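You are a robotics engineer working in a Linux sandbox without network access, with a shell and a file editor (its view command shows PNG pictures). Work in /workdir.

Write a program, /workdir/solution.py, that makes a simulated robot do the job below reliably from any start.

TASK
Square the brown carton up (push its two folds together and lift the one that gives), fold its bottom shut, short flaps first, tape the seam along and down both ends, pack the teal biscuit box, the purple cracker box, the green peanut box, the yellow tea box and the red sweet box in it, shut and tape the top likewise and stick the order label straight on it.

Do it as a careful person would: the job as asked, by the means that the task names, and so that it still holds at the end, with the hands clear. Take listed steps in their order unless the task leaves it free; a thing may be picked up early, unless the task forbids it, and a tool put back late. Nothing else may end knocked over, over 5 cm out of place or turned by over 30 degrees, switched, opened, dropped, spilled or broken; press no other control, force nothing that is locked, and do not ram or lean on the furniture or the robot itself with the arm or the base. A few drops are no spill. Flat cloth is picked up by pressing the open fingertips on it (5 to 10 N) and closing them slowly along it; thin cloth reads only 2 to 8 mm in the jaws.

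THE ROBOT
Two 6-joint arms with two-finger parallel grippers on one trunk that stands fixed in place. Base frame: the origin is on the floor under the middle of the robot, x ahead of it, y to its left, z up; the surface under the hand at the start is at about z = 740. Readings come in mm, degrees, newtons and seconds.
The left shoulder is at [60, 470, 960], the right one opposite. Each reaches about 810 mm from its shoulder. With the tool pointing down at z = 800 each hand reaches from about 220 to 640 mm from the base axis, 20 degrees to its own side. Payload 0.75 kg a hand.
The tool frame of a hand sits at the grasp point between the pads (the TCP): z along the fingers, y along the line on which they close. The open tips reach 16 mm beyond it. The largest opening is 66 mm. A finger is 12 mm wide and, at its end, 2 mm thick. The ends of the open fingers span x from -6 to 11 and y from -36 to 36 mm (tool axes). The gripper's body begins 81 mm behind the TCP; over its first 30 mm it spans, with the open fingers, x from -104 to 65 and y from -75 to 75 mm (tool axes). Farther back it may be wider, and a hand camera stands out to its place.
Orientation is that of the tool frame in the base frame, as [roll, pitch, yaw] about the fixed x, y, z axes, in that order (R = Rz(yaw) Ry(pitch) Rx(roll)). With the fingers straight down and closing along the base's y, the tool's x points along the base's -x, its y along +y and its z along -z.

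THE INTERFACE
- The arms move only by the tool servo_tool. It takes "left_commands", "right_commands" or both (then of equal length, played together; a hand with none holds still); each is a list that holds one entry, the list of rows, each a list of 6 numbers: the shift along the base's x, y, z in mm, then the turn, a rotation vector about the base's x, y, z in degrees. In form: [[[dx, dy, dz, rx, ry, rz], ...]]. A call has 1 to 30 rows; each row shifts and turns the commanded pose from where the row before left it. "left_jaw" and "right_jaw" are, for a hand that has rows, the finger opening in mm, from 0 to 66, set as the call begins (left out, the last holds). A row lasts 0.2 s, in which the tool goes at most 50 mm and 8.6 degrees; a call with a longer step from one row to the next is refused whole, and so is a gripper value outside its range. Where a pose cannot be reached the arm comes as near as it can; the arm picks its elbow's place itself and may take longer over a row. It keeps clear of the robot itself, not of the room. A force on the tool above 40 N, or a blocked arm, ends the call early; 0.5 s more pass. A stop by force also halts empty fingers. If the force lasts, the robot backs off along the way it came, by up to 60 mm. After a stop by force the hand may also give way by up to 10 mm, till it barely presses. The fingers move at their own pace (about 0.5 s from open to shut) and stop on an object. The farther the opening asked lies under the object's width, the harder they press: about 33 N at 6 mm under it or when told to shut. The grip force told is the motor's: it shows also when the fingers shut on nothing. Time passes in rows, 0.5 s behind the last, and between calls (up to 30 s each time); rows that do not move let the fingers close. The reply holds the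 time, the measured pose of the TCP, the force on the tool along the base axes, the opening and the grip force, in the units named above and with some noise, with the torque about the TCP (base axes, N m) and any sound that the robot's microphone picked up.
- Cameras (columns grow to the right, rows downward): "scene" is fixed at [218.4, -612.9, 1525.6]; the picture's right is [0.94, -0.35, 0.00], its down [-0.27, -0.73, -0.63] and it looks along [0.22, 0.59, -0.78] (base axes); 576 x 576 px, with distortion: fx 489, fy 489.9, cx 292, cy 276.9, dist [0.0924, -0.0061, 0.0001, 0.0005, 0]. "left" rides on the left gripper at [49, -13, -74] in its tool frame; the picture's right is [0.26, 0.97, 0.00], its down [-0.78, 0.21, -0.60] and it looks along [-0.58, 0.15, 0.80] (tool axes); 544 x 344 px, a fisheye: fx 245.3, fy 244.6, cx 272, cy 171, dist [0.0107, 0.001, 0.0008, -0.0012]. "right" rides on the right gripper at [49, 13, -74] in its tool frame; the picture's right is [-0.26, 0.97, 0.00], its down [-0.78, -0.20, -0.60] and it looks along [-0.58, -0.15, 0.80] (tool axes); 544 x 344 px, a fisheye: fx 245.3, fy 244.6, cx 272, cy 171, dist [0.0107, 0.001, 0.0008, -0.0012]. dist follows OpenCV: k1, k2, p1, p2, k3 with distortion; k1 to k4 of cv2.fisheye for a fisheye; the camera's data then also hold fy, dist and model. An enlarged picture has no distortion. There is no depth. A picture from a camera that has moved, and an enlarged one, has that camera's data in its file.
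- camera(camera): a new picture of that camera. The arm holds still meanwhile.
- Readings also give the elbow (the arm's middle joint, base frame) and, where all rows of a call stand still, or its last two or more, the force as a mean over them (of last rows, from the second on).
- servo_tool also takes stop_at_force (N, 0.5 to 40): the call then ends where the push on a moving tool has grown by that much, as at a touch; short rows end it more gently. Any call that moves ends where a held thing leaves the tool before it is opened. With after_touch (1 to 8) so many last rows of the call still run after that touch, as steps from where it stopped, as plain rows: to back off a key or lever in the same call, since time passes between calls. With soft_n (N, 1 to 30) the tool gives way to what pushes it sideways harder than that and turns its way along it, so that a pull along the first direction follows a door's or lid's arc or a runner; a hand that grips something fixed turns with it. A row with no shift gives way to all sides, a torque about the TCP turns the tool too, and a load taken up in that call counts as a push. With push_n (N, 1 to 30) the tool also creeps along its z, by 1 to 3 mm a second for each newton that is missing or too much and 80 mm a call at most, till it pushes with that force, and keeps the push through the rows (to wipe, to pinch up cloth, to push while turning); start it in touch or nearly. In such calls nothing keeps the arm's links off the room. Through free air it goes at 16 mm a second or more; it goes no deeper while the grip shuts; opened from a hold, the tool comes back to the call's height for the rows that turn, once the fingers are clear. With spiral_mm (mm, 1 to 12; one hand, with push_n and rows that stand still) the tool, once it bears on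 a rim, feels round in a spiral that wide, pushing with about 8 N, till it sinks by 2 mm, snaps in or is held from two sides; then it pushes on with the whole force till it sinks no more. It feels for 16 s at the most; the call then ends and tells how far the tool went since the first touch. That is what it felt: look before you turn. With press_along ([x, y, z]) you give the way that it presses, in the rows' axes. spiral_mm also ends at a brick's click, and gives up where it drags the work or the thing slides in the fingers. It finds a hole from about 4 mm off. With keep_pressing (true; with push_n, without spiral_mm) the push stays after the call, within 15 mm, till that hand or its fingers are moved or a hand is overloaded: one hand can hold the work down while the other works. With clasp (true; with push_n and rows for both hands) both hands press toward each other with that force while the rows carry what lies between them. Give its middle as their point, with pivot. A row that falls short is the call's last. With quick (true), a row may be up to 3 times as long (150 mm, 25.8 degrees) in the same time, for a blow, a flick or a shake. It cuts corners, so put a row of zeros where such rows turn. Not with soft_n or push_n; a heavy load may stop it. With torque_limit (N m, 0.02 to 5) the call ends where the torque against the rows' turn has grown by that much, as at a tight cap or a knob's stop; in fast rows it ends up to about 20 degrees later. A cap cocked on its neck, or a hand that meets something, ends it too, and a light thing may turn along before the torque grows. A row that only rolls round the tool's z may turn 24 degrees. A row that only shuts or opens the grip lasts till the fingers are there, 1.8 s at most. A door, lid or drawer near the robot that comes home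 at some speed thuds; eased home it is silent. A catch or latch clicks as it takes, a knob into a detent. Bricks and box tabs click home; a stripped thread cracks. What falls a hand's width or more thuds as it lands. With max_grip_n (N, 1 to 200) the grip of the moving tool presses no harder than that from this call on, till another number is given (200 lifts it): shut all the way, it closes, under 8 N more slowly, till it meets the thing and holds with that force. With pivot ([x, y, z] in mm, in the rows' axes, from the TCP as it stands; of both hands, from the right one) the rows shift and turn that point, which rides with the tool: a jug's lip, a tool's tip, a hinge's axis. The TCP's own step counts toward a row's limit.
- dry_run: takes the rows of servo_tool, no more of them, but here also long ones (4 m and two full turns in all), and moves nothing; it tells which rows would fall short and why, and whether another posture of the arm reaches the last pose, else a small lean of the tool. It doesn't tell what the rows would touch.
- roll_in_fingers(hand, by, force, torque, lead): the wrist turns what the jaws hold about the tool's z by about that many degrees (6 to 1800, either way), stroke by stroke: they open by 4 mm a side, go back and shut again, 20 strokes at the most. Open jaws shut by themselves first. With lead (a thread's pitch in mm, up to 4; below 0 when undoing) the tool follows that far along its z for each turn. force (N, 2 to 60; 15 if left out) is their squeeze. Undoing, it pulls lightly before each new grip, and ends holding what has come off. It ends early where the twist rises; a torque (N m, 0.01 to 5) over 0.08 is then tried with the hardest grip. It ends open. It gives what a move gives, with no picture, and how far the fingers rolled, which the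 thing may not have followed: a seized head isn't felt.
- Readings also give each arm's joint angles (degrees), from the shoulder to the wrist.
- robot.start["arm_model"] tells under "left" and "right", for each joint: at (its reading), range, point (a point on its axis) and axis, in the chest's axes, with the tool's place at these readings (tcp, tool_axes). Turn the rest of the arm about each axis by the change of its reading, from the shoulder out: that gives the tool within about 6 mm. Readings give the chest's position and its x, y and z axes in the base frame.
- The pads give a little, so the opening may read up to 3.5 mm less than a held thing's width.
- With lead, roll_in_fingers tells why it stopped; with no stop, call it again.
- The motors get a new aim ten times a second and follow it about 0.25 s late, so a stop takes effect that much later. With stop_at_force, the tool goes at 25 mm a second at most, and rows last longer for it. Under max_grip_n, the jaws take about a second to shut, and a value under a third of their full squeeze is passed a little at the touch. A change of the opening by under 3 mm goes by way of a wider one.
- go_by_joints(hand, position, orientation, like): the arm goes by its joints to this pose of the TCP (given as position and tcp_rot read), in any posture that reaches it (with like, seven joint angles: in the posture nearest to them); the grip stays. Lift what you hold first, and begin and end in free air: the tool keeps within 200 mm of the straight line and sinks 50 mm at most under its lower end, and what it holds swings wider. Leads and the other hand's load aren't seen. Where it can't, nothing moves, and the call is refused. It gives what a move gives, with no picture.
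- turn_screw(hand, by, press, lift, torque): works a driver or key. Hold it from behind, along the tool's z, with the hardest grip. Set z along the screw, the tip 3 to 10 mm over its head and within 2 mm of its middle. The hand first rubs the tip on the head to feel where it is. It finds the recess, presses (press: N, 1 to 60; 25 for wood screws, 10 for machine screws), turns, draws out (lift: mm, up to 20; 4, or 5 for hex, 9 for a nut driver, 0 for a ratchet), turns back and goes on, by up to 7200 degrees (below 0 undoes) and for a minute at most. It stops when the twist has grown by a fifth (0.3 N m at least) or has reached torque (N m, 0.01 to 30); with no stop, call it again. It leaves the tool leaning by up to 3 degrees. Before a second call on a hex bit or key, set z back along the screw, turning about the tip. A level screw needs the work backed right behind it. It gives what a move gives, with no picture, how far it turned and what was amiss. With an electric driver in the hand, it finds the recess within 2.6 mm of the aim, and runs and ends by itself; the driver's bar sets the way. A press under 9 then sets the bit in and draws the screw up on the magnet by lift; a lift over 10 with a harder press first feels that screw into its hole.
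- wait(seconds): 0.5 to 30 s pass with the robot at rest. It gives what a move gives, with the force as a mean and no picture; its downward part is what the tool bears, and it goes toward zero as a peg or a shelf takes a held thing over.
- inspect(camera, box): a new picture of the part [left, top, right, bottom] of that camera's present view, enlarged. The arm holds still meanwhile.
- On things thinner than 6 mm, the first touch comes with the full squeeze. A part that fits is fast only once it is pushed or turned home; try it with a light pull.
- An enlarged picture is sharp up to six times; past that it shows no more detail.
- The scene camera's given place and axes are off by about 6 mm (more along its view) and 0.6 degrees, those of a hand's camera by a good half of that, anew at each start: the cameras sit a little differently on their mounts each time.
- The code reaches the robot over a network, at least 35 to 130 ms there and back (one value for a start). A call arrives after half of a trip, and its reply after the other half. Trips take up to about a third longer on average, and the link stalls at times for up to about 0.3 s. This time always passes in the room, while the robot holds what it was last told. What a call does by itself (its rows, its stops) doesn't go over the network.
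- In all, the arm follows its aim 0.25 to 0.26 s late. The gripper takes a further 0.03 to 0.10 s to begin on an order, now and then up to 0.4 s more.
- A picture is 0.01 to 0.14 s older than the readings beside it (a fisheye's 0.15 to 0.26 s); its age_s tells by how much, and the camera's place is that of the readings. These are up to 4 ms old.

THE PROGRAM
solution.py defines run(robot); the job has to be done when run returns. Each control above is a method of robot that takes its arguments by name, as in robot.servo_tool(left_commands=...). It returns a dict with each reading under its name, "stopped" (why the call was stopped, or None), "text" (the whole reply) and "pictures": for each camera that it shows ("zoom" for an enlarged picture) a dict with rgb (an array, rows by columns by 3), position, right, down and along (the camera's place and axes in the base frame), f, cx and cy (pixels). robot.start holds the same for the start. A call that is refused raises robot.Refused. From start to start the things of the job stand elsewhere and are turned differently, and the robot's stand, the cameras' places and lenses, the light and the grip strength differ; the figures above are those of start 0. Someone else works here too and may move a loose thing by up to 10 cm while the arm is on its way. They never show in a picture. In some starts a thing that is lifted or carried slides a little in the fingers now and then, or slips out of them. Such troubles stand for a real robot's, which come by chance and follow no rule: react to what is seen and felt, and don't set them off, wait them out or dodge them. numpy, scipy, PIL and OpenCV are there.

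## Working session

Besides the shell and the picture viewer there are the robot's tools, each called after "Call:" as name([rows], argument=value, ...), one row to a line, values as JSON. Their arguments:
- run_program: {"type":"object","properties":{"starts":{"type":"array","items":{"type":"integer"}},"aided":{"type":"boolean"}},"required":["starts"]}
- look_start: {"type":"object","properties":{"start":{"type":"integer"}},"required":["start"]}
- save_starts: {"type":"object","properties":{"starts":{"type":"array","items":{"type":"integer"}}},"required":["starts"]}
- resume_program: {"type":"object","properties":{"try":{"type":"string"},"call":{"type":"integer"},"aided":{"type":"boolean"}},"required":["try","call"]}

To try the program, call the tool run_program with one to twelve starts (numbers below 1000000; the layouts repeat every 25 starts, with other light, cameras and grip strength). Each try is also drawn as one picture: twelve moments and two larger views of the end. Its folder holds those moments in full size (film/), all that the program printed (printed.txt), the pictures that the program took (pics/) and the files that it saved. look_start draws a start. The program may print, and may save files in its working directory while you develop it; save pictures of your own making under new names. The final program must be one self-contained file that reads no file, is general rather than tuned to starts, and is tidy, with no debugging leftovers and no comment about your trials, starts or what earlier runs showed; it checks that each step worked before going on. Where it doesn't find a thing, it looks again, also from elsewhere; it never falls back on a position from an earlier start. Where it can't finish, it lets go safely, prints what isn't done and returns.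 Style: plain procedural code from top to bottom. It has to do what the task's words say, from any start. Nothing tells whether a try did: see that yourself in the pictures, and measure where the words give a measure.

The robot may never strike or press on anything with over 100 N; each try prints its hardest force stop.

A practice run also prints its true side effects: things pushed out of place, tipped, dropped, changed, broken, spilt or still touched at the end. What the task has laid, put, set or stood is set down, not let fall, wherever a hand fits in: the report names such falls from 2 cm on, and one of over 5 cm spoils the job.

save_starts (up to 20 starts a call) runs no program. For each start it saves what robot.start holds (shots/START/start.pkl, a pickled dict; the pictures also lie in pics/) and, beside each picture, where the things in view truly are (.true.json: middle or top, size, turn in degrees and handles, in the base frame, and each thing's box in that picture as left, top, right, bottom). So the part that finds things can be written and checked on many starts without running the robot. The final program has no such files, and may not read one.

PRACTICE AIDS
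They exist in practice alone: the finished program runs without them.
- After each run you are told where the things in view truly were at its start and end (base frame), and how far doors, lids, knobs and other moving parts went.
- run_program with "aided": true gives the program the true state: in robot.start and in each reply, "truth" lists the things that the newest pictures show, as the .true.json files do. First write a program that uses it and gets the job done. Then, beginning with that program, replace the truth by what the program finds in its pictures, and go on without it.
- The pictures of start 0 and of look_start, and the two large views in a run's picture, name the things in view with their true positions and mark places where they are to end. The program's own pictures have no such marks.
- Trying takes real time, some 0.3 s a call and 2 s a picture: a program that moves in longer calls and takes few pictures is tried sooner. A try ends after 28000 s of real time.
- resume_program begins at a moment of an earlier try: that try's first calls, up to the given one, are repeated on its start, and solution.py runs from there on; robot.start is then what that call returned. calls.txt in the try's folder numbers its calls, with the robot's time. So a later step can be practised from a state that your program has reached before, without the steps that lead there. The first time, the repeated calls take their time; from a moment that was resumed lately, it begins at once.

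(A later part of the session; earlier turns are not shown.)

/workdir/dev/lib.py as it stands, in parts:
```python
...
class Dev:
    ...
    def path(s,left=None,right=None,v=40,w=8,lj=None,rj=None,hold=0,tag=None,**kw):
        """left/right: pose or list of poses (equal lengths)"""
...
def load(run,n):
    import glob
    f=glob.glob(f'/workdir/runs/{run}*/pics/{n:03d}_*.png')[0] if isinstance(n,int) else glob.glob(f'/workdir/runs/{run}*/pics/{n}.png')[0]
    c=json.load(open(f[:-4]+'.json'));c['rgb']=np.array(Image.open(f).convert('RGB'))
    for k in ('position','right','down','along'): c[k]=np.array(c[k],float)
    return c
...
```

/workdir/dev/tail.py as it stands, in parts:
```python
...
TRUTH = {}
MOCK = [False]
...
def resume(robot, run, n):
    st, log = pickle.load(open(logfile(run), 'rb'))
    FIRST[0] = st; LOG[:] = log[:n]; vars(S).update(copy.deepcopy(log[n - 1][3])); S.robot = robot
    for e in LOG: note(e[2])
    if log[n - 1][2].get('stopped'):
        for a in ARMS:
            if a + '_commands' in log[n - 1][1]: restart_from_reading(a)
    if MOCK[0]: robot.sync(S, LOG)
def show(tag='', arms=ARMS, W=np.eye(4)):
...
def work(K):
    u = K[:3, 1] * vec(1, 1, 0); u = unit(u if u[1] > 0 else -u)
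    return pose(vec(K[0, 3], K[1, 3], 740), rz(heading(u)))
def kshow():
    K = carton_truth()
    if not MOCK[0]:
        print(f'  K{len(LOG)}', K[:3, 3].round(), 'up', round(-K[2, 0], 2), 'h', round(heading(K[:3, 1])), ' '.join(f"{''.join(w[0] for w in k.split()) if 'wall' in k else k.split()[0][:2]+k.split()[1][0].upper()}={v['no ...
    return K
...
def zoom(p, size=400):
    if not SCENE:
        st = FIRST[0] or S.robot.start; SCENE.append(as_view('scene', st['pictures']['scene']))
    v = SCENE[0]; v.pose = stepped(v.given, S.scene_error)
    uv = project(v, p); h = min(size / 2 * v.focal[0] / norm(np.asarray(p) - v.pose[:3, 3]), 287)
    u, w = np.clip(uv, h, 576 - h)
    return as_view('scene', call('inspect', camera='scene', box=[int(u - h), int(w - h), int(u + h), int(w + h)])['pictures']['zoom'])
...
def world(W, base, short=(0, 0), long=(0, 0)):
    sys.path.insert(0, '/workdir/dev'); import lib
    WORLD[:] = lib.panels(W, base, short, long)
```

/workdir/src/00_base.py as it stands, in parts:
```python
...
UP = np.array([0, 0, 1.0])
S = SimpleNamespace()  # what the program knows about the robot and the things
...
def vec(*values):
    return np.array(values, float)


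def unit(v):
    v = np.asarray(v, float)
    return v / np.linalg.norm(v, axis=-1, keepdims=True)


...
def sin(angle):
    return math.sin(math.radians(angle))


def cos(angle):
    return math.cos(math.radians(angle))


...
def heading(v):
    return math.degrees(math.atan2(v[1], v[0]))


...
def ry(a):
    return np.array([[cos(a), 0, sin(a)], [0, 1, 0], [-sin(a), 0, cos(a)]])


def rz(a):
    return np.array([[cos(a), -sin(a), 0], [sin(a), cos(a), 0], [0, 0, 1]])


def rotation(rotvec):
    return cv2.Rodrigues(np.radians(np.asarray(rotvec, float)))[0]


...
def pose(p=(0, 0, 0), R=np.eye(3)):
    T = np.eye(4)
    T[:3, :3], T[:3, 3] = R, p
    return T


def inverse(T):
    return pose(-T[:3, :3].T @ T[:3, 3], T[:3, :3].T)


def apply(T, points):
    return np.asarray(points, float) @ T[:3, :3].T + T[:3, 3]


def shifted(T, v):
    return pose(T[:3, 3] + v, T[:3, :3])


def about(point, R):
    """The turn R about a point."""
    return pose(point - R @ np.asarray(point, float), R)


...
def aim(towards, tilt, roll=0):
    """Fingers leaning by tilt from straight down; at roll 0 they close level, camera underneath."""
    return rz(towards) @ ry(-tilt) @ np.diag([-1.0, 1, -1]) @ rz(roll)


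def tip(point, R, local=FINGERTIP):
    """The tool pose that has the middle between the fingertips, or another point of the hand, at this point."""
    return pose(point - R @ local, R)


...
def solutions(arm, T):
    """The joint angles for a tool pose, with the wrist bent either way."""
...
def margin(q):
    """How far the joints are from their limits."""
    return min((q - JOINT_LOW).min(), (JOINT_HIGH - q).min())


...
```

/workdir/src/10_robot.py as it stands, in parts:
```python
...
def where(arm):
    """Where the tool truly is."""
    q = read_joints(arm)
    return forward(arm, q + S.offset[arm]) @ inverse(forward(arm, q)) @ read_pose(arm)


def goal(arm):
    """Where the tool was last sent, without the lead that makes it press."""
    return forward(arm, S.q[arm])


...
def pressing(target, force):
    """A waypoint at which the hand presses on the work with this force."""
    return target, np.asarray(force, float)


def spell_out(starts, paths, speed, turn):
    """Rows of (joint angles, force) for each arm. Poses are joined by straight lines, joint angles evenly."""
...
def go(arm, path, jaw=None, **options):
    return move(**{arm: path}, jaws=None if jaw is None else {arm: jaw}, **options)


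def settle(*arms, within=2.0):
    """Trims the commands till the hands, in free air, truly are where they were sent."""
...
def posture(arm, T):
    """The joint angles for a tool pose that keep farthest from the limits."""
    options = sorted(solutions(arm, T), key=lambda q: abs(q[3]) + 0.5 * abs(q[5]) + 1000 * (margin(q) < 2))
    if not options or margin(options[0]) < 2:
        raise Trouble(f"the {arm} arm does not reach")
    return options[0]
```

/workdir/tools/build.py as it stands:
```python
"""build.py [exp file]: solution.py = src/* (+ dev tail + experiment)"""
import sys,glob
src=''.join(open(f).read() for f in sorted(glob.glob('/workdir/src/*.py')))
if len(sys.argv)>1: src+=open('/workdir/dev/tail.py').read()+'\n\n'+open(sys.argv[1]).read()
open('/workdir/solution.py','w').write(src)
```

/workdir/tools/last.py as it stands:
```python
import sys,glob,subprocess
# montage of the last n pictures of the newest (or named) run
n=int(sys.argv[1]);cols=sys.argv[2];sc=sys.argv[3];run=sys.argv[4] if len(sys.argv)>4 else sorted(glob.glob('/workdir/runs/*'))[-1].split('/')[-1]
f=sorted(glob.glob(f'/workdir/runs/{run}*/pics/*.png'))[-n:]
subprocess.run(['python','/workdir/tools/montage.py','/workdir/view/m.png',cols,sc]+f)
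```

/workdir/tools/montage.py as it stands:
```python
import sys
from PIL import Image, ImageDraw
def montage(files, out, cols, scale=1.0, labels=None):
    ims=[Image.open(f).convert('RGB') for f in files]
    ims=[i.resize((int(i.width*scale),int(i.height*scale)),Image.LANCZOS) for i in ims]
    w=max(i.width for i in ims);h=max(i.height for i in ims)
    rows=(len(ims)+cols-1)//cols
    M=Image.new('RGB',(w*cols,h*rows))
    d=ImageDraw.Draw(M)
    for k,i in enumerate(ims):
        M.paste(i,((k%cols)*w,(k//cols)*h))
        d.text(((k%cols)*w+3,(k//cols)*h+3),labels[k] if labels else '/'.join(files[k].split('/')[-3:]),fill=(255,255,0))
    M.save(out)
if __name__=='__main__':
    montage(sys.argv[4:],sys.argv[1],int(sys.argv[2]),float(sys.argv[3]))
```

Call:
resume_program(try="040_start2", call=85, aided=true)

```text
start 2: the program ran to its end; ended at 178 s after 20 calls; force stops 0; side effects: order box back bottom is still touched; order box front bottom is still touched; picture: runs/045_start2/film.png
truly, at the start (base frame, mm): brown carton middle [434.0, 50.0, 742.0], turned -90.0 degrees; teal biscuit box middle [359.0, 225.0, 758.0], turned 2.0 degrees; brown carton inside top [384.0, 50.0, 818.0], turned -90.0 degrees; purple cracker box middle [319.0, 326.0, 760.0], turned 175.0 degrees; green peanut box middle [509.0, 253.0, 757.0], turned -135.0 degrees; yellow tea box middle [667.0, 123.0, 761.0], turned 96.0 degrees; red sweet box middle [606.0, 313.0, 753.0], turned -93.0 degrees; order label middle [649.0, -145.0, 815.0], turned -90.0 degrees; brown carton back bottom flap middle [340.0, -100.0, 751.0], turned to 0.0 degrees (shut 90.0, open 0.0); brown carton front bottom flap middle [340.0, 50.0, 742.0], turned to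 0.0 degrees (shut 90.0, open 0.0); brown carton back wall middle [434.0, -100.0, 751.0], turned to 178.0 degrees (shut 90.0, open 0.0); brown carton left bottom flap middle [344.0, 85.0, 748.0], turned to 0.0 degrees (shut 90.0, open 0.0); brown carton left wall middle [434.0, 85.0, 748.0], turned to 2.0 degrees (shut 90.0, open 0.0); brown carton back top flap middle [528.0, -100.0, 751.0], turned to 0.0 degrees (shut 90.0, open 0.0); brown carton front top flap middle [528.0, 50.0, 742.0], turned to 0.0 degrees (shut 90.0, open 0.0); brown carton left top flap middle [524.0, 85.0, 748.0], turned to 0.0 degrees (shut 90.0, open 0.0)
truly, at the end (base frame, mm): brown carton middle [325.0, -162.0, 871.0], turned -56.0 degrees; teal biscuit box middle [356.0, 227.0, 758.0], turned 3.0 degrees; brown carton inside top [389.0, -120.0, 921.0], turned -56.0 degrees; purple cracker box middle [319.0, 326.0, 760.0], turned 175.0 degrees; green peanut box middle [509.0, 253.0, 757.0], turned -135.0 degrees; yellow tea box middle [667.0, 123.0, 761.0], turned 96.0 degrees; red sweet box middle [606.0, 313.0, 753.0], turned -93.0 degrees; order label middle [649.0, -145.0, 815.0], turned -90.0 degrees; brown carton back bottom flap middle [421.0, -98.0, 930.0], turned to 86.0 degrees (shut 90.0, open 0.0); brown carton front bottom flap middle [356.0, -142.0, 935.0], turned to 77.9 degrees (shut 90.0, open 0.0); brown carton right bottom flap middle [429.0, -181.0, 919.0], turned to 96.1 degrees (shut 90.0, open 0.0); brown carton left bottom flap middle [348.0, -58.0, 923.0], turned to 89.4 degrees (shut 90.0, open 0.0); brown carton back wall middle [453.0, -77.0, 871.0], turned to 89.9 degrees (shut 90.0, open 0.0); brown carton right wall middle [451.0, -213.0, 871.0],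 turned to 90.1 degrees (shut 90.0, open 0.0); brown carton left wall middle [327.0, -26.0, 871.0], turned to 90.1 degrees (shut 90.0, open 0.0); brown carton back top flap middle [454.0, -76.0, 778.0], turned to -1.7 degrees (shut 90.0, open 0.0)
truly, parts that move: brown carton back bottom flap turns from 90 (shut) to 0 (open) degrees: 0 at the start, -0.2 to 86 on the way, 86 at the end; brown carton front bottom flap turns from 90 (shut) to 0 (open) degrees: 0 at the start, 0 to 90.5 on the way, 77.9 at the end; brown carton back wall turns from 90 (shut) to 0 (open) degrees: 178 at the start, 87.5 to 178 on the way, 89.9 at the end; brown carton left bottom flap turns from 90 (shut) to 0 (open) degrees: 0 at the start, 0 to 91.2 on the way, 89.4 at the end; brown carton left wall turns from 90 (shut) to 0 (open) degrees: 2 at the start, 2 to 92.5 on the way, 90.1 at the end; brown carton back top flap turns from 90 (shut) to 0 (open) degrees: 0 at the start, -3.2 to 2.9 on the way, -1.7 at the end; brown carton front top flap turns from 90 (shut) to 0 (open) degrees: 0 at the start, -3.7 to 3.5 on the way, 3.5 at the end; brown carton left top flap turns from 90 (shut) to 0 (open) degrees: 0 at the start, 0 to 0 on the way, -0 at the end
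  K85 [ 399. -119.  871.] up 1.0 h 124 bw=91 leB=80 riB=96
[89] above |L [222  21 284] e[ 10   1 -18] r2 F[-6  1  2] w0 |R [ -8  55 281] e[ 2 -1  0] r0 F[-1 -1  4] w36
[91] settled |L [222  21 284] e[ 10   1 -18] r2 F[-5  1  0] w0 |R [-10  56 280] e[ 0  0 -2] r0 F[-1  0  3] w36
[93] 20 |R [-11  29 270] e[-1 -1  2] r1 F[-1  7 16] w36
  K93 [ 403. -115.  871.] up 1.0 h 124 bw=90 frB=17 frT=-4 leB=81 riB=96
[94] 40 |R [-11   6 253] e[-1 -1 -1] r0 F[-1  3 11] w36
  K94 [ 396. -116.  871.] up 1.0 h 124 bw=88 frB=43 leB=84 riB=96
[95] 60 |R [-11 -11 226] e[-1  1 -4] r1 F[0 0 0] w36
  K95 [ 394. -118.  871.] up 1.0 h 125 bw=88 frB=65 frT=4 leB=87 riB=96
[96] 86 |R [-11 -22 184] e[-1  0 -3] r0 F[-2  5  7] w36
  K96 [ 396. -116.  871.] up 1.0 h 124 bw=88 frB=90 leB=91 riB=96
  K98 [ 396. -116.  871.] up 1.0 h 124 bw=88 frB=90 leB=91 riB=96
[100] above |R [ -9 -99 272] e[ 1  1 -1] r0 F[  3 -10  -4] w36
  K100 [ 395. -118.  871.] up 1.0 h 124 bw=88 frB=50 leB=85 riB=96
[101] 20 |R [ -9 -75 263] e[ 1 -1  5] r1 F[ 0 -9  8] w36
  K101 [ 389. -121.  871.] up 1.0 h 124 baB=13 baT=-3 bw=88 frB=49 leB=85 riB=96
[102] 40 |R [ -9 -50 249] e[1 1 4] r0 F[ 0 -2  8] w36
  K102 [ 393. -117.  871.] up 1.0 h 124 baB=39 bw=89 frB=49 leB=87 riB=96
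[103] 60 |R [ -9 -32 226] e[1 1 2] r0 F[ 0 -7  7] w36
  K103 [ 394. -116.  871.] up 1.0 h 124 baB=61 baT=3 bw=90 frB=52 leB=88 riB=96
[104] 76 |R [ -9 -25 200] e[ 1  0 -5] r0 F[ 0 -5 10] w36
  K104 [ 389. -119.  871.] up 1.0 h 123 baB=86 bw=90 frB=78 leB=89 riB=96
```

```bash
cd /workdir
ls view | head -50; ls runs/00[1-5]*/pics runs/02[4-7]*/pics | grep png | tr '\n' ' '
```

```text
a.png
m.png
p1.png
p2.png
000_left.png 000_right.png 000_scene.png 002_scene.png 003_zoom.png 004_zoom.png 005_zoom.png 006_zoom.png 007_zoom.png 008_zoom.png 009_zoom.png 000_left.png 000_right.png 000_scene.png 005_right.png 006_zoom.png 009_right.png 010_zoom.png 012_right.png 013_zoom.png 015_right.png 016_zoom.png 017_scene.png 019_zoom.png 022_zoom.png 024_zoom.png 026_zoom.png 027_right.png 000_left.png 000_right.png 000_scene.png 002_scene.png 003_zoom.png 004_zoom.png 005_zoom.png 000_left.png 000_right.png 000_scene.png 002_scene.png 003_zoom.png 004_zoom.png 005_zoom.png 000_left.png 000_right.png 000_scene.png 003_scene.png 005_zoom.png 007_zoom.png 011_zoom.png 013_zoom.png 017_zoom.png 022_zoom.png 028_zoom.png 030_zoom.png 032_zoom.png 036_zoom.png 039_zoom.png 042_zoom.png 045_zoom.png 033_zoom.png 037_zoom.png 040_zoom.png 043_zoom.png 047_zoom.png 
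```

```bash
cd /workdir; python3 tools/montage.py view/m.png 3 0.9 runs/002*/pics/0{05_right,06_zoom,09_right,10_zoom,12_right,13_zoom}.png runs/024*/pics/0{11,17,22}_zoom.png 2>&1 | tail -1; ls -d runs/00[1-3]*
```

```text
FileNotFoundError: [Errno 2] No such file or directory: 'runs/002*/pics/005_right.png'
runs/003_start2
```

View /workdir/view/m.png

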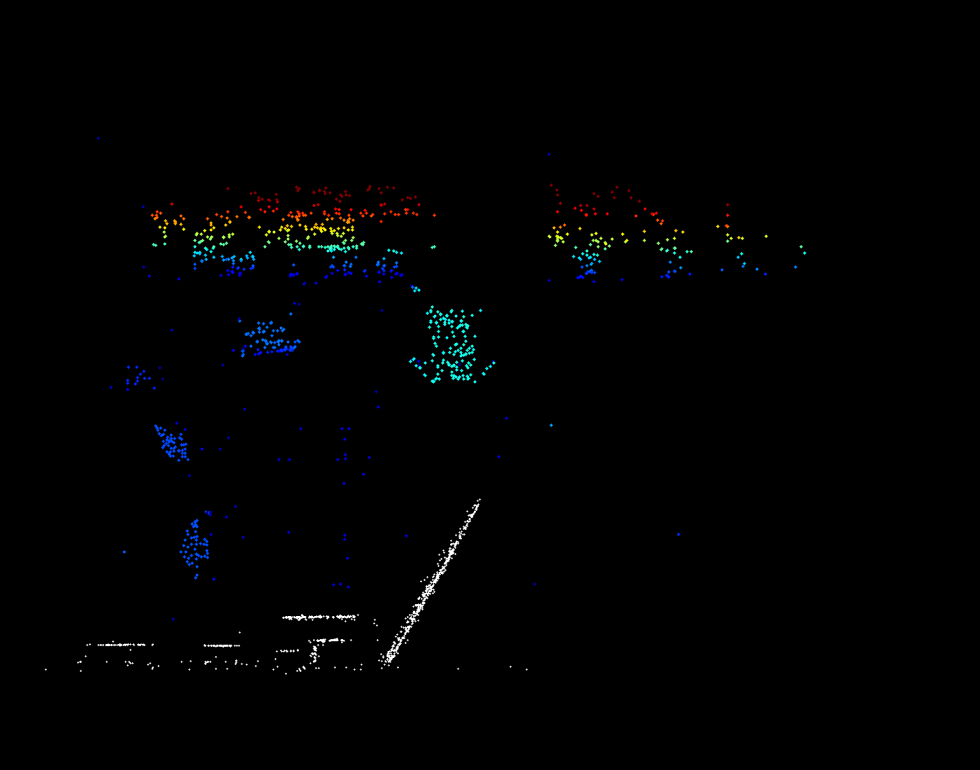

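```bash
cd /workdir; ls -d runs/00*; python3 tools/montage.py view/m.png 3 0.8 runs/004*/pics/0{05_right,06_zoom,09_right,10_zoom,12_right,13_zoom}.png runs/024*/pics/0{11,17,22}_zoom.png 2>&1 | tail -1
```

```text
runs/003_start2
runs/004_start2
runs/005_start1
runs/005_start3
runs/006_start2
runs/007_start2
runs/008_start2
runs/009_start2
FileNotFoundError: [Errno 2] No such file or directory: 'runs/024*/pics/017_zoom.png'
```

View /workdir/view/m.png

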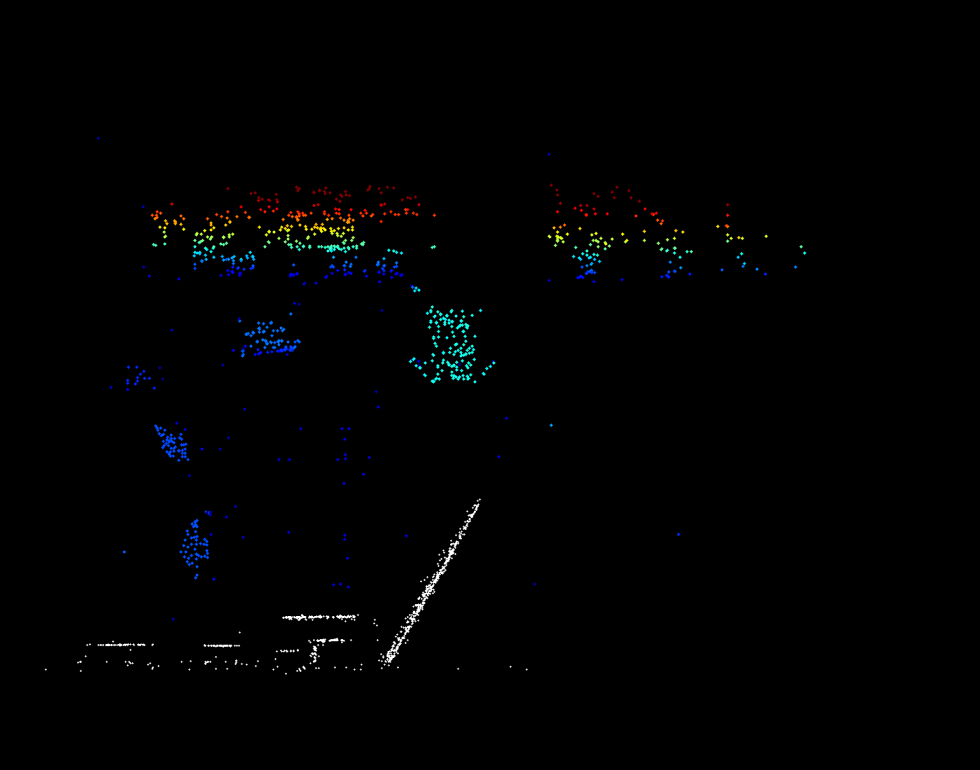

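```bash
cd /workdir; ls runs/024*/pics | grep png | tr '\n' ' '; python3 tools/montage.py view/g.png 3 0.8 runs/004*/pics/0{05_right,06_zoom,09_right,10_zoom,12_right,13_zoom}.png $(ls runs/024*/pics/*zoom.png | tail -3) && echo ok
```

```text
000_left.png 000_right.png 000_scene.png 003_scene.png 005_zoom.png 007_zoom.png 011_zoom.png ok
```

View /workdir/view/g.png

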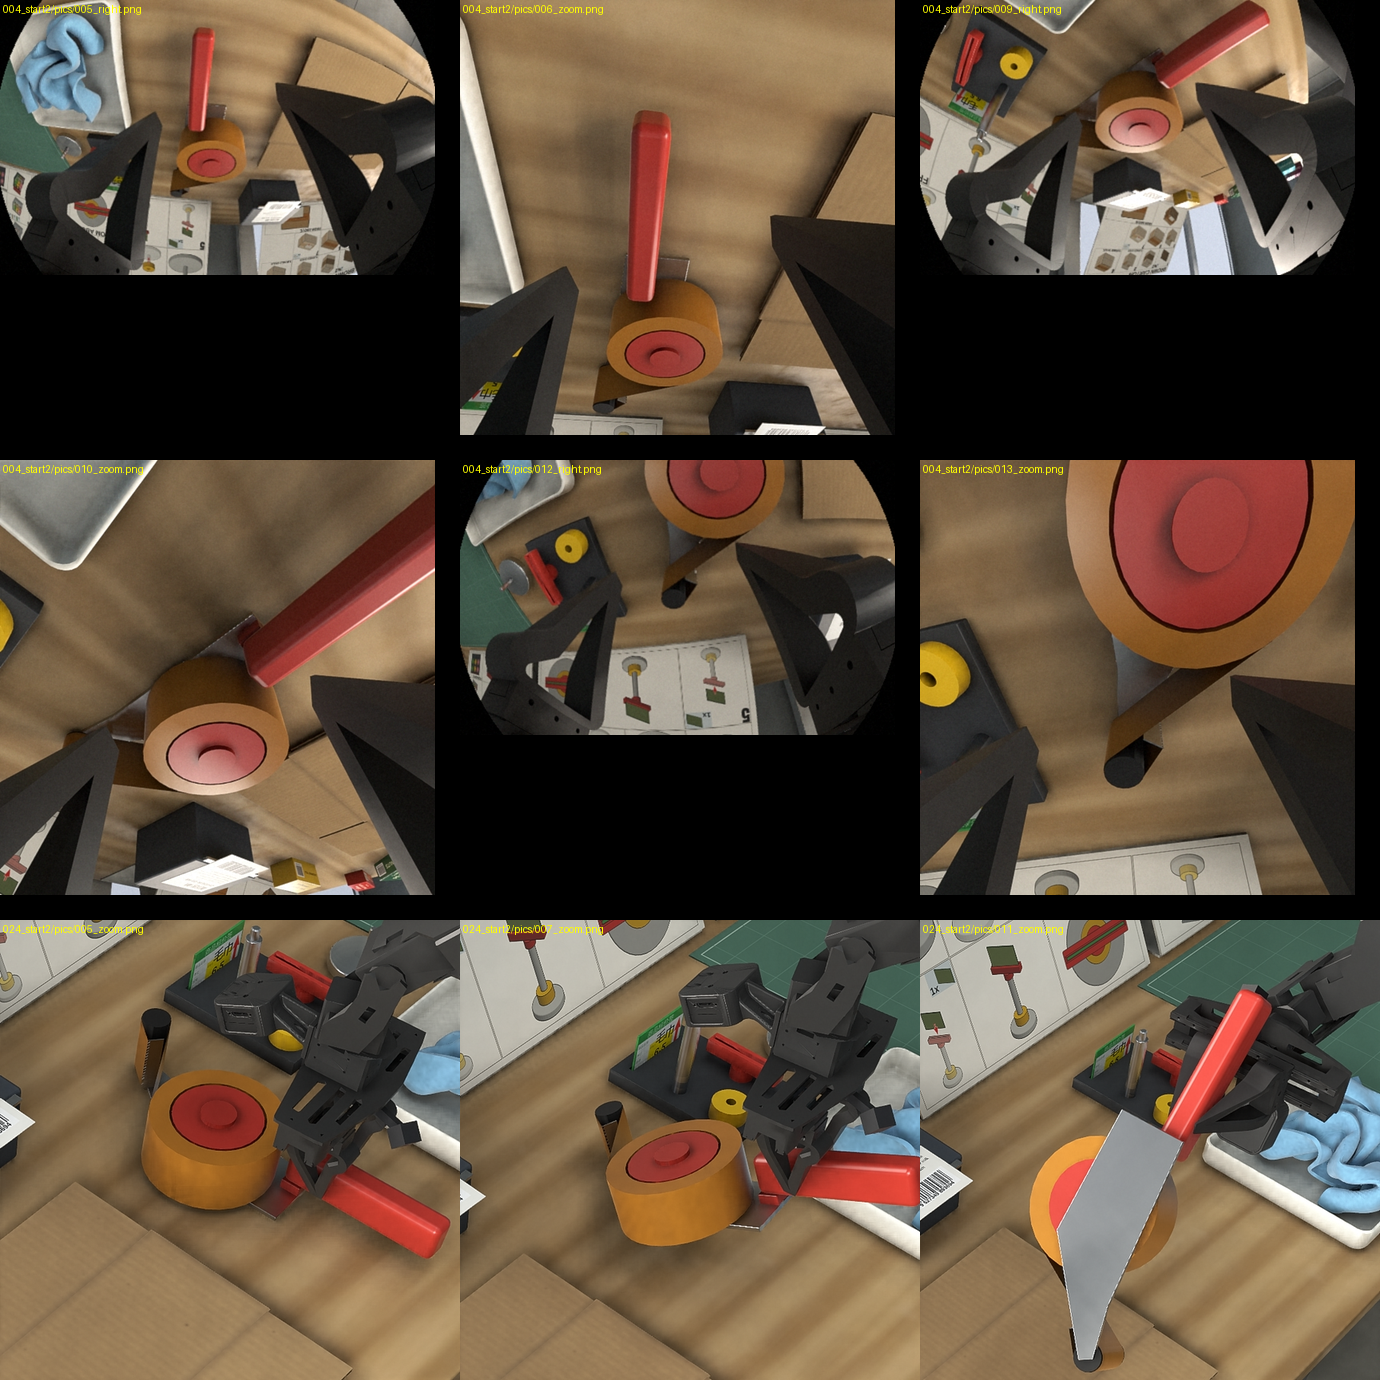

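```bash
cd /workdir; cat > /tmp/t.py <<'EOF'
import sys;sys.path.insert(0,'/workdir/dev')
from sol import *
ROLLER=vec(141.5,-50.5,0)
def grasp(beta,roll,x=-48): return pose((x,-17.7,0),ry(-beta)@aim(0,0,roll))   # tool in gun frame
def gunpose(W,u,z,phi,sense=1):
    R=W[:3,:3]@rz(0 if sense>0 else 180)@ry(-phi)@np.column_stack([(0,0,-1),(-1,0,0),(0,1,0)])
    return pose(apply(W,(u*sense,0,z))-R@ROLLER,R)
print(grasp(40,0).round(2)); print(gunpose(np.eye(4),0,0,20).round(2))
for name,G in (('b0 r0',grasp(0,0)),('b40 r0',grasp(40,0)),('b0 r180',grasp(0,180)),('b30 r180',grasp(30,180)),('b55 r180',grasp(55,180))):
  for h in (90,105,120,135,150):
    o=f'{name} h{h}: '
    for y in (-100,-200):
      for top in (187,118):
        W=pose((400,y,740),rz(h));way=[(-126,top-45,10),(-126,top+12,10),(0,top+12,0),(113,top+12,-55),(126,top-45,-55),(126,top-45,-35)]
        Ts=[gunpose(W,*w)@G for w in way];best=(-99,0)
        for q in solutions('right',Ts[0]):
            try: rows=spell_out({'right':(q,np.zeros(3))},{'right':Ts},15,4)['right']
            except Trouble: continue
            Q=np.array([r[0] for r in rows]);m=min(margin(k) for k in Q);best=max(best,(round(m),round(np.abs(Q[:,4]).min())))
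        o+=f'{best} '
    print(o)
EOF
python3 /tmp/t.py
```

```text
[[ -0.8   0.    0.6 -48. ]
 [  0.    1.    0.  -17.7]
 [ -0.6   0.   -0.8   0. ]
 [  0.    0.    0.    1. ]]
[[  0.3  -0.9   0.  -95.8]
 [  0.    0.    1.    0. ]
 [ -0.9  -0.3   0.  115.7]
 [  0.    0.    0.    1. ]]
b0 r0 h90: (-99, 0) (-99, 0) (21, 38) (15, 52) 
b0 r0 h105: (14, 34) (8, 49) (-84, 27) (-80, 45) 
b0 r0 h120: (-81, 29) (-75, 43) (-74, 27) (-68, 44) 
b0 r0 h135: (-65, 27) (-58, 41) (-60, 30) (-53, 46) 
b0 r0 h150: (-44, 32) (-37, 46) (-40, 34) (-33, 52) 
b40 r0 h90: (-99, 0) (-99, 0) (-99, 0) (-99, 0) 
b40 r0 h105: (-99, 0) (-99, 0) (-99, 0) (-70, 18) 
b40 r0 h120: (-99, 0) (-99, 0) (-57, 38) (-68, 25) 
b40 r0 h135: (-49, 39) (-61, 26) (-57, 36) (-71, 23) 
b40 r0 h150: (-53, 34) (-66, 21) (-61, 31) (-76, 18) 
b0 r180 h90: (-99, 0) (-99, 0) (21, 38) (15, 52) 
b0 r180 h105: (14, 34) (8, 49) (30, 27) (26, 45) 
b0 r180 h120: (32, 29) (24, 43) (41, 27) (35, 44) 
b0 r180 h135: (45, 27) (36, 41) (41, 30) (35, 46) 
b0 r180 h150: (49, 32) (41, 46) (31, 34) (28, 52) 
b30 r180 h90: (-99, 0) (-99, 0) (-99, 0) (-99, 0) 
b30 r180 h105: (-99, 0) (-99, 0) (21, 17) (17, 9) 
b30 r180 h120: (14, 18) (11, 8) (33, 23) (33, 9) 
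b30 r180 h135: (38, 23) (32, 10) (44, 21) (45, 7) 
b30 r180 h150: (51, 18) (46, 6) (46, 16) (41, 2) 
b55 r180 h90: (-99, 0) (-99, 0) (-99, 0) (-99, 0) 
b55 r180 h105: (-99, 0) (-99, 0) (-99, 0) (-99, 0) 
b55 r180 h120: (-99, 0) (-99, 0) (7, 57) (13, 46) 
b55 r180 h135: (12, 62) (18, 49) (21, 58) (27, 45) 
b55 r180 h150: (23, 57) (35, 44) (23, 52) (35, 40) 
```

```bash
cd /workdir; cat >> dev/tail.py <<'EOF'
def gun_truth():
    t = TRUTH['red tape gun']; c = vec(*t['centre']); v = c - vec(*t['handles'][0]); y = where('right')[:3, 1]
    if 'grasp' in vars(S): y = y * np.sign(S.grasp[1, 1])
    x = unit(v - y * (v @ y))
    return pose(c, np.column_stack([x, y, np.cross(x, y)]))
def gshow():
    if MOCK[0] or 'red tape gun' not in TRUTH: return S.grasp
    G = inverse(gun_truth()) @ where('right'); print('  tool in gun', G[:3, 3], 'beta', round(heading((-G[2, 2], G[0, 2]))), {k: v for k, v in TRUTH['red tape gun'].items() if k in ('yaw', 'tilt')}); return G
EOF
cat > exp/gun1.py <<'EOF'
ROLLER = vec(141.5, -50.5, 0)
def run(robot):
    resume(robot, '045', 105)
    W = work(kshow()); h = heading(W[:3, 0]); world(W, 76, (90, 90), (90, 90))
    def hold(z): return tip(apply(W, (82, 0, 189 + z)), aim(h + 180, 44))
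    go('left', [hold(70), hold(32)], jaw=62); settle('left'); show('above', ['left'], W)
    go('left', [hold(4), pressing(hold(0), -UP * 18)], speed=10); show('hold', W=W); kshow()
    go('right', shifted(goal('right'), UP * 90 + 30 * W[:3, 1])); kshow(); zoom(apply(W, (0, 0, 150)), 420)
    G = pose((473, -316, 769), rz(2)); S.grasp = pose((-50, -17.7, -7), aim(0, 0, 180)); T = G @ S.grasp
    go('right', [shifted(goal('right'), UP * 20), posture('right', shifted(T, (10, -40, 210))), shifted(T, (10, -30, 110)), shifted(T, UP * 45)], jaw=50); settle('right'); show('over gun', ['right'])
    if go('right', T, speed=15): return
    show('at gun', ['right']); go('right', T, jaw=0, hold=3); show('gripped', ['right']); zoom(G[:3, 3], 450); gshow()
    P = apply(G, (141.5, -55, -29)); axis = G[:3, :3] @ vec(cos(25), sin(25), 0)
    if go('right', [pressing(about(P, rotation(axis * a)) @ T, UP * 3) for a in range(7, 71, 7)], speed=20): return
    show('rolled', ['right']); zoom(G[:3, 3] + UP * 50, 450); gshow()
    go('right', pressing(shifted(goal('right'), UP * 80), UP * 5.5), speed=20); show('lifted', ['right']); zoom(G[:3, 3] + UP * 130, 450); gshow(); kshow()
EOF
python3 tools/build.py exp/gun1.py; timeout 200 python3 tools/mock2.py 2>&1 | tail; tail -3 runs/045_start2/calls.txt
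```

```text
   call 106 hands gap 17
   call 107 left clearance 4 at row 6/6
!! call 108 right margin 56 q5 15 jump 22 [  52.2   -7.3  118.9  118.   -17.7 -106.4] [ 388.4 -134.1 1058.6]
   call 108 right clearance 3 at row 0/3
!! call 115 right margin -30 q5 43 jump 12 [ -14.    49.6   76.8   50.9  106.4 -204.6] [ 476.3 -420.6  867.1]
!! call 117 right margin -28 q5 99 jump 4 [ -14.    38.8   76.4   53.7  112.5 -197.1] [ 474.8 -420.3  961.9]
mock ok, time 19 calls 118
103 176.9 s servo_tool
104 178.0 s servo_tool
105 178.1 s inspect
```

```bash
cd /workdir; cat > /tmp/t.py <<'EOF'
import sys;sys.path.insert(0,'/workdir/dev')
from sol import *
ROLLER=vec(141.5,-50.5,0)
def grasp(beta,roll,x=-48): return pose((x,-17.7,0),ry(-beta)@aim(0,0,roll))   # tool in gun frame
def gunpose(W,u,z,phi):
    R=W[:3,:3]@ry(-phi)@np.column_stack([(0,0,-1),(-1,0,0),(0,1,0)])
    return pose(apply(W,(u,0,z))-R@ROLLER,R)
for name,G in (('b40 r0',grasp(40,0)),('b42 r180',grasp(42,180))):
  for h in range(45,361,15):
    o=f'{name} h{h}: ';any_=False
    for y in (-100,-200):
      for top in (187,118):
        W=pose((400,y,740),rz(h));way=[(-126,top-45,0),(-126,top+12,0),(0,top+12,-5),(113,top+12,-52),(126,top-45,-52),(126,top-45,-35)]
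        Ts=[gunpose(W,*w)@G for w in way];best=(-99,0,None)
        for q in solutions('right',Ts[0]):
          for k in (-360,0,360):
            try: rows=spell_out({'right':(q+vec(0,0,0,0,0,k),np.zeros(3))},{'right':Ts},15,4)['right']
            except Trouble: continue
            Q=np.array([r[0] for r in rows]);m=min(margin(k) for k in Q)
            if m>best[0]: best=(round(m),round(np.abs(Q[:,4]).min()),[f'{a:.0f}..{b:.0f}' for a,b in zip(Q.min(0)[3:],Q.max(0)[3:])])
        any_|=best[0]>-40
        o+=f'{best[:2]} '
    if any_: print(o,best[2])
EOF
python3 /tmp/t.py; python3 - <<'EOF'
import json,glob
for s in range(25):
    o={}
    for f in glob.glob(f'/workdir/shots/{s}/pics/*.true.json'):
        for t in json.load(open(f))['things']:
            if t['name'] in('red tape gun','brown carton back wall','order label'): o[t['name'][-4:]]=(t['centre'][:2],t.get('yaw'))
    print(s,o)
EOF
```

```text
b40 r0 h105: (-99, 0) (-99, 0) (0, 28) (2, 14)  ['-66..-6', '14..97', '-173..-116']
b40 r0 h195: (-99, 0) (-99, 0) (-99, 0) (3, 28)  ['-130..-89', '-99..-28', '-164..-77']
b42 r180 h105: (-99, 0) (-99, 0) (-99, 0) (10, 17)  ['-66..-5', '17..99', '7..61']
b42 r180 h120: (-99, 0) (-99, 0) (23, 34) (28, 23)  ['-67..38', '23..84', '-49..61']
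b42 r180 h135: (31, 38) (29, 27) (35, 40) (40, 27)  ['-73..50', '27..72', '-70..63']
b42 r180 h150: (46, 38) (46, 25) (46, 35) (49, 22)  ['-82..51', '22..62', '-79..69']
b42 r180 h165: (36, 30) (41, 18) (35, 29) (33, 15)  ['-94..50', '15..68', '-84..74']
b42 r180 h180: (-99, 0) (23, 8) (18, 22) (15, 6)  ['-106..52', '6..82', '-103..73']
b42 r180 h195: (-99, 0) (-99, 0) (-99, 0) (4, 20)  ['48..88', '20..100', '-157..-74']
0 {'abel': ([644.0, -261.0], -85.0), 'wall': ([378.0, -228.0], None)}
1 {'abel': ([638.0, -373.0], -99.0), 'wall': ([406.0, -361.0], None)}
2 {'abel': ([649.0, -145.0], -90.0), 'wall': ([434.0, -100.0], None)}
3 {'abel': ([630.0, -308.0], -77.0), 'wall': ([392.0, -379.0], None), ' gun': ([551.0, -589.0], -5.0)}
4 {'abel': ([649.0, -95.0], -90.0), 'wall': ([434.0, -50.0], None), ' gun': ([473.0, -266.0], 2.0)}
5 {'abel': ([629.0, -179.0], -106.0), 'wall': ([369.0, -180.0], None)}
6 {'abel': ([630.0, -317.0], -87.0), 'wall': ([374.0, -259.0], None)}
7 {'abel': ([622.0, -222.0], -89.0), 'wall': ([422.0, -162.0], None)}
8 {'abel': ([637.0, -191.0], -85.0), 'wall': ([372.0, -135.0], None)}
9 {'abel': ([639.0, -126.0], -88.0), 'wall': ([416.0, -100.0], None)}
10 {'abel': ([633.0, -108.0], -98.0), 'wall': ([419.0, -110.0], None)}
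11 {'abel': ([585.0, -325.0], -91.0), 'wall': ([391.0, -301.0], None), ' gun': ([424.0, -522.0], 14.0)}
12 {'abel': ([616.0, -258.0], -90.0), 'wall': ([359.0, -217.0], None)}
13 {'abel': ([626.0, -325.0], -97.0), 'wall': ([421.0, -309.0], None)}
14 {'abel': ([619.0, -205.0], -97.0), 'wall': ([366.0, -187.0], None)}
15 {'abel': ([565.0, -354.0], -92.0), 'wall': ([355.0, -336.0], None)}
16 {'abel': ([640.0, -134.0], -93.0), 'wall': ([377.0, -157.0], None)}
17 {'abel': ([627.0, -228.0], -97.0), 'wall': ([444.0, -296.0], None)}
18 {'abel': ([634.0, -298.0], -85.0), 'wall': ([408.0, -254.0], None)}
19 {'abel': ([683.0, -130.0], -103.0), 'wall': ([470.0, -237.0], None)}
20 {'abel': ([633.0, -195.0], -83.0), 'wall': ([451.0, -139.0], None)}
21 {'abel': ([649.0, -145.0], -90.0), 'wall': ([434.0, -100.0], None)}
22 {'abel': ([618.0, -134.0], -91.0), 'wall': ([389.0, -84.0], None)}
23 {'abel': ([649.0, -295.0], -90.0), 'wall': ([434.0, -250.0], None)}
24 {'abel': ([634.0, -106.0], -97.0), 'wall': ([414.0, -160.0], None)}
```

```bash
cd /workdir; cat > exp/gun1.py <<'EOF'
ROLLER = vec(141.5, -50.5, 0)
def run(robot):
    resume(robot, '045', 105)
    W = work(kshow()); h = heading(W[:3, 0]); world(W, 76, (90, 90), (90, 90))
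    def hold(z): return tip(apply(W, (86, 0, 189 + z)), aim(h + 180, 48))
    go('left', [hold(70), hold(32)], jaw=62); settle('left'); show('above', ['left'], W)
    go('left', [hold(4), pressing(hold(0), -UP * 18)], speed=10); show('hold', W=W); kshow()
    go('right', [shifted(goal('right'), UP * 30), tip(apply(W, (-50, 0, 270)), aim(h - 90, 35))]); kshow(); zoom(apply(W, (0, 0, 150)), 420)
    G = pose((473, -316, 769), rz(2)); S.grasp = pose((-46, -17.7, -3), ry(-33) @ aim(0, 0, 180)); T = G @ S.grasp
    print(solutions('right', T))
    go('right', [posture('right', shifted(T, (30, -70, 250))), shifted(T, (10, -40, 150)), shifted(T, UP * 45)], jaw=50); settle('right'); show('over gun', ['right'])
    if go('right', T, speed=15): return
    show('at gun', ['right']); go('right', T, jaw=0, hold=3); show('gripped', ['right']); zoom(G[:3, 3], 450); gshow()
    go('right', [pressing(shifted(T, (0, -10, 30)), UP * 5.5), pressing(shifted(T, (0, -50, 130)), UP * 5.5)], speed=15); show('lifted', ['right']); zoom(G[:3, 3] + UP * 130, 450); gshow(); kshow()
EOF
python3 tools/build.py exp/gun1.py; timeout 200 python3 tools/mock2.py 2>&1 | tail
```

```text
   call 107 left clearance 3 at row 6/6
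!! call 108 right margin 1 q5 14 jump 48 [  42.9   -0.7  103.   173.8  -42.1 -164.3] [ 410.6 -163.3 1034.9]
   call 108 right clearance 3 at row 0/6
[array([  26.8,   23.7,  133.8, -120.7,   15.4,  -37.1]), array([ 26.8,  23.7, 133.8,  59.3, -15.4, 142.9])]
!! call 111 right margin 33 q5 13 jump 23 [ 26.7  14.9 134.2 -84.9  12.8 -70.4] [ 424.4 -336.3  808. ]
   call 111 right clearance 3 at row 5/5
   call 112 right clearance 3 at row 4/4
   call 113 right clearance 3 at row 0/4
   call 115 right clearance 3 at row 0/11
mock ok, time 19 calls 116
```

```bash
cd /workdir; python3 - <<'EOF'
p='exp/gun1.py';s=open(p).read()
s=s.replace("""    go('right', [shifted(goal('right'), UP * 30), tip(apply(W, (-50, 0, 270)), aim(h - 90, 35))]); kshow(); zoom(apply(W, (0, 0, 150)), 420)
""","""    go('right', posture('right', tip(apply(W, (-110, 10, 300)), aim(h - 90, 25)))); kshow(); zoom(apply(W, (0, 0, 150)), 420)
    W = pose((405, -70, 740), rz(135)); h = 135; world(W, 76, (90, 90), (90, 90))
    go('left', pressing(hold(0), -UP * 16 + (0, 5, 0)), speed=8, turn=2); go('left', pressing(hold(0), -UP * 18)); show('dragged', ['left'], W); kshow()
""")
open(p,'w').write(s)
EOF
python3 tools/build.py exp/gun1.py; timeout 200 python3 tools/mock2.py 2>&1 | tail
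```

```text
   call 107 left clearance 3 at row 6/6
   call 108 right clearance 3 at row 0/11
   call 110 left clearance -11 at row 0/6
[array([  26.8,   23.7,  133.8, -120.7,   15.4,  -37.1]), array([ 26.8,  23.7, 133.8,  59.3, -15.4, 142.9])]
!! call 112 right margin 11 q5 13 jump 23 [ 26.7  14.9 134.2 -84.9  12.8 -70.4] [ 424.4 -336.3  808. ]
mock ok, time 21 calls 117
```

Call:
resume_program(try="045_start2", call=105, aided=true)

```text
start 2: the program ran to its end; ended at 201 s after 14 calls; force stops 0; side effects: order box front bottom is still touched; tape gun is still touched; picture: runs/046_start2/film.png
truly, at the start (base frame, mm): brown carton middle [434.0, 50.0, 742.0], turned -90.0 degrees; teal biscuit box middle [359.0, 225.0, 758.0], turned 2.0 degrees; brown carton inside top [384.0, 50.0, 818.0], turned -90.0 degrees; purple cracker box middle [319.0, 326.0, 760.0], turned 175.0 degrees; green peanut box middle [509.0, 253.0, 757.0], turned -135.0 degrees; yellow tea box middle [667.0, 123.0, 761.0], turned 96.0 degrees; red sweet box middle [606.0, 313.0, 753.0], turned -93.0 degrees; order label middle [649.0, -145.0, 815.0], turned -90.0 degrees; brown carton back bottom flap middle [340.0, -100.0, 751.0], turned to 0.0 degrees (shut 90.0, open 0.0); brown carton front bottom flap middle [340.0, 50.0, 742.0], turned to 0.0 degrees (shut 90.0, open 0.0); brown carton back wall middle [434.0, -100.0, 751.0], turned to 178.0 degrees (shut 90.0, open 0.0); brown carton left bottom flap middle [344.0, 85.0, 748.0], turned to 0.0 degrees (shut 90.0, open 0.0); brown carton left wall middle [434.0, 85.0, 748.0], turned to 2.0 degrees (shut 90.0, open 0.0); brown carton back top flap middle [528.0, -100.0, 751.0], turned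 to 0.0 degrees (shut 90.0, open 0.0); brown carton front top flap middle [528.0, 50.0, 742.0], turned to 0.0 degrees (shut 90.0, open 0.0); brown carton left top flap middle [524.0, 85.0, 748.0], turned to 0.0 degrees (shut 90.0, open 0.0)
truly, at the end (base frame, mm): brown carton middle [326.0, -141.0, 884.0], turned -56.0 degrees; teal biscuit box middle [356.0, 227.0, 758.0], turned 3.0 degrees; purple cracker box middle [319.0, 326.0, 760.0], turned 175.0 degrees; green peanut box middle [509.0, 253.0, 757.0], turned -135.0 degrees; yellow tea box middle [667.0, 123.0, 761.0], turned 96.0 degrees; red sweet box middle [606.0, 313.0, 753.0], turned -93.0 degrees; order label middle [649.0, -145.0, 815.0], turned -90.0 degrees; brown carton left bottom flap middle [345.0, -33.0, 923.0], turned to 93.5 degrees (shut 90.0, open 0.0); brown carton left wall middle [328.0, -6.0, 869.0], turned to 89.3 degrees (shut 90.0, open 0.0); red tape gun middle [478.0, -363.0, 891.0], turned 2.0 degrees; brown carton back bottom flap middle [419.0, -70.0, 945.0], turned to 80.6 degrees (shut 90.0, open 0.0); brown carton front bottom flap middle [354.0, -113.0, 938.0], turned to 90.5 degrees (shut 90.0, open 0.0); brown carton back wall middle [454.0, -55.0, 883.0], turned to 90.7 degrees (shut 90.0, open 0.0); brown carton left top flap middle [334.0, -16.0, 780.0], turned to -0.0 degrees (shut 90.0, open 0.0); brown carton right bottom flap middle [429.0, -153.0, 940.0], turned to 96.0 degrees (shut 90.0, open 0.0); brown carton right wall middle [453.0, -190.0, 897.0], turned to 89.3 degrees (shut 90.0, open 0.0)
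truly, parts that move: brown carton back bottom flap turns from 90 (shut) to 0 (open) degrees: 0 at the start, -0.2 to 90.7 on the way, 80.6 at the end; brown carton front bottom flap turns from 90 (shut) to 0 (open) degrees: 0 at the start, 0 to 90.7 on the way, 90.5 at the end; brown carton back wall turns from 90 (shut) to 0 (open) degrees: 178 at the start, 87.5 to 178 on the way, 90.7 at the end; brown carton left bottom flap turns from 90 (shut) to 0 (open) degrees: 0 at the start, 0 to 95.8 on the way, 93.5 at the end; brown carton left wall turns from 90 (shut) to 0 (open) degrees: 2 at the start, 2 to 92.5 on the way, 89.3 at the end; brown carton back top flap turns from 90 (shut) to 0 (open) degrees: 0 at the start, -3.2 to 2.9 on the way, -1.7 at the end; brown carton front top flap turns from 90 (shut) to 0 (open) degrees: 0 at the start, -3.7 to 3.5 on the way, 3.5 at the end; brown carton left top flap turns from 90 (shut) to 0 (open) degrees: 0 at the start, 0 to 0 on the way, -0 at the end
  K105 [ 389. -120.  871.] up 1.0 h 124 baB=86 bw=90 frB=78 leB=89 riB=96
[108] above |L [ 85  -1 222] e[-1 -1  1] r1 F[-7  2 -3] w62
[109] hold |L [ 85  -1 192] e[-1 -1  3] r1 F[-5  2 24] w62 |R [-10 -32 196] e[ 1  3 -9] r1 F[ 0 -1  8] w36
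  K109 [ 392. -118.  871.] up 1.0 h 124 baB=91 bw=90 frB=91 leB=96 riB=96
  K110 [ 391. -118.  871.] up 1.0 h 123 baB=91 bw=90 frB=91 leB=96 riB=96
[113] dragged |L [ 91   3 190] e[5 3 1] r2 F[ 2  0 16] w63
  K113 [389. -98. 884.] up 0.99 h 124 baB=82 bw=90 frB=91 leB=94 riB=96
[array([  26.8,   23.7,  133.8, -120.7,   15.4,  -37.1]), array([ 26.8,  23.7, 133.8,  59.3, -15.4, 142.9])]
[114] over gun |R [ 438 -334  800] e[0 1 1] r1 F[1 0 2] w50
[115] at gun |R [ 437 -335  753] e[-2  0 -1] r0 F[-3 -1  5] w50
[116] gripped |R [ 437 -335  753] e[-2  0 -1] r0 F[-5 -2  6] w22
  tool in gun [-47.5 -21.2  -3.9] beta 33 {'yaw': 1.0, 'tilt': 0}
[118] lifted |R [ 438 -386  886] e[-1 -1  2] r0 F[  2   0 -12] w22
  tool in gun [-51.6 -21.5  -8. ] beta 50 {'yaw': 2.0, 'tilt': 17}
  K119 [390. -98. 884.] up 0.99 h 124 baB=81 bw=91 frB=90 leB=94 riB=96
```

```bash
cd /workdir; python3 tools/last.py 3 3 0.9
```

```text
(no output)
```

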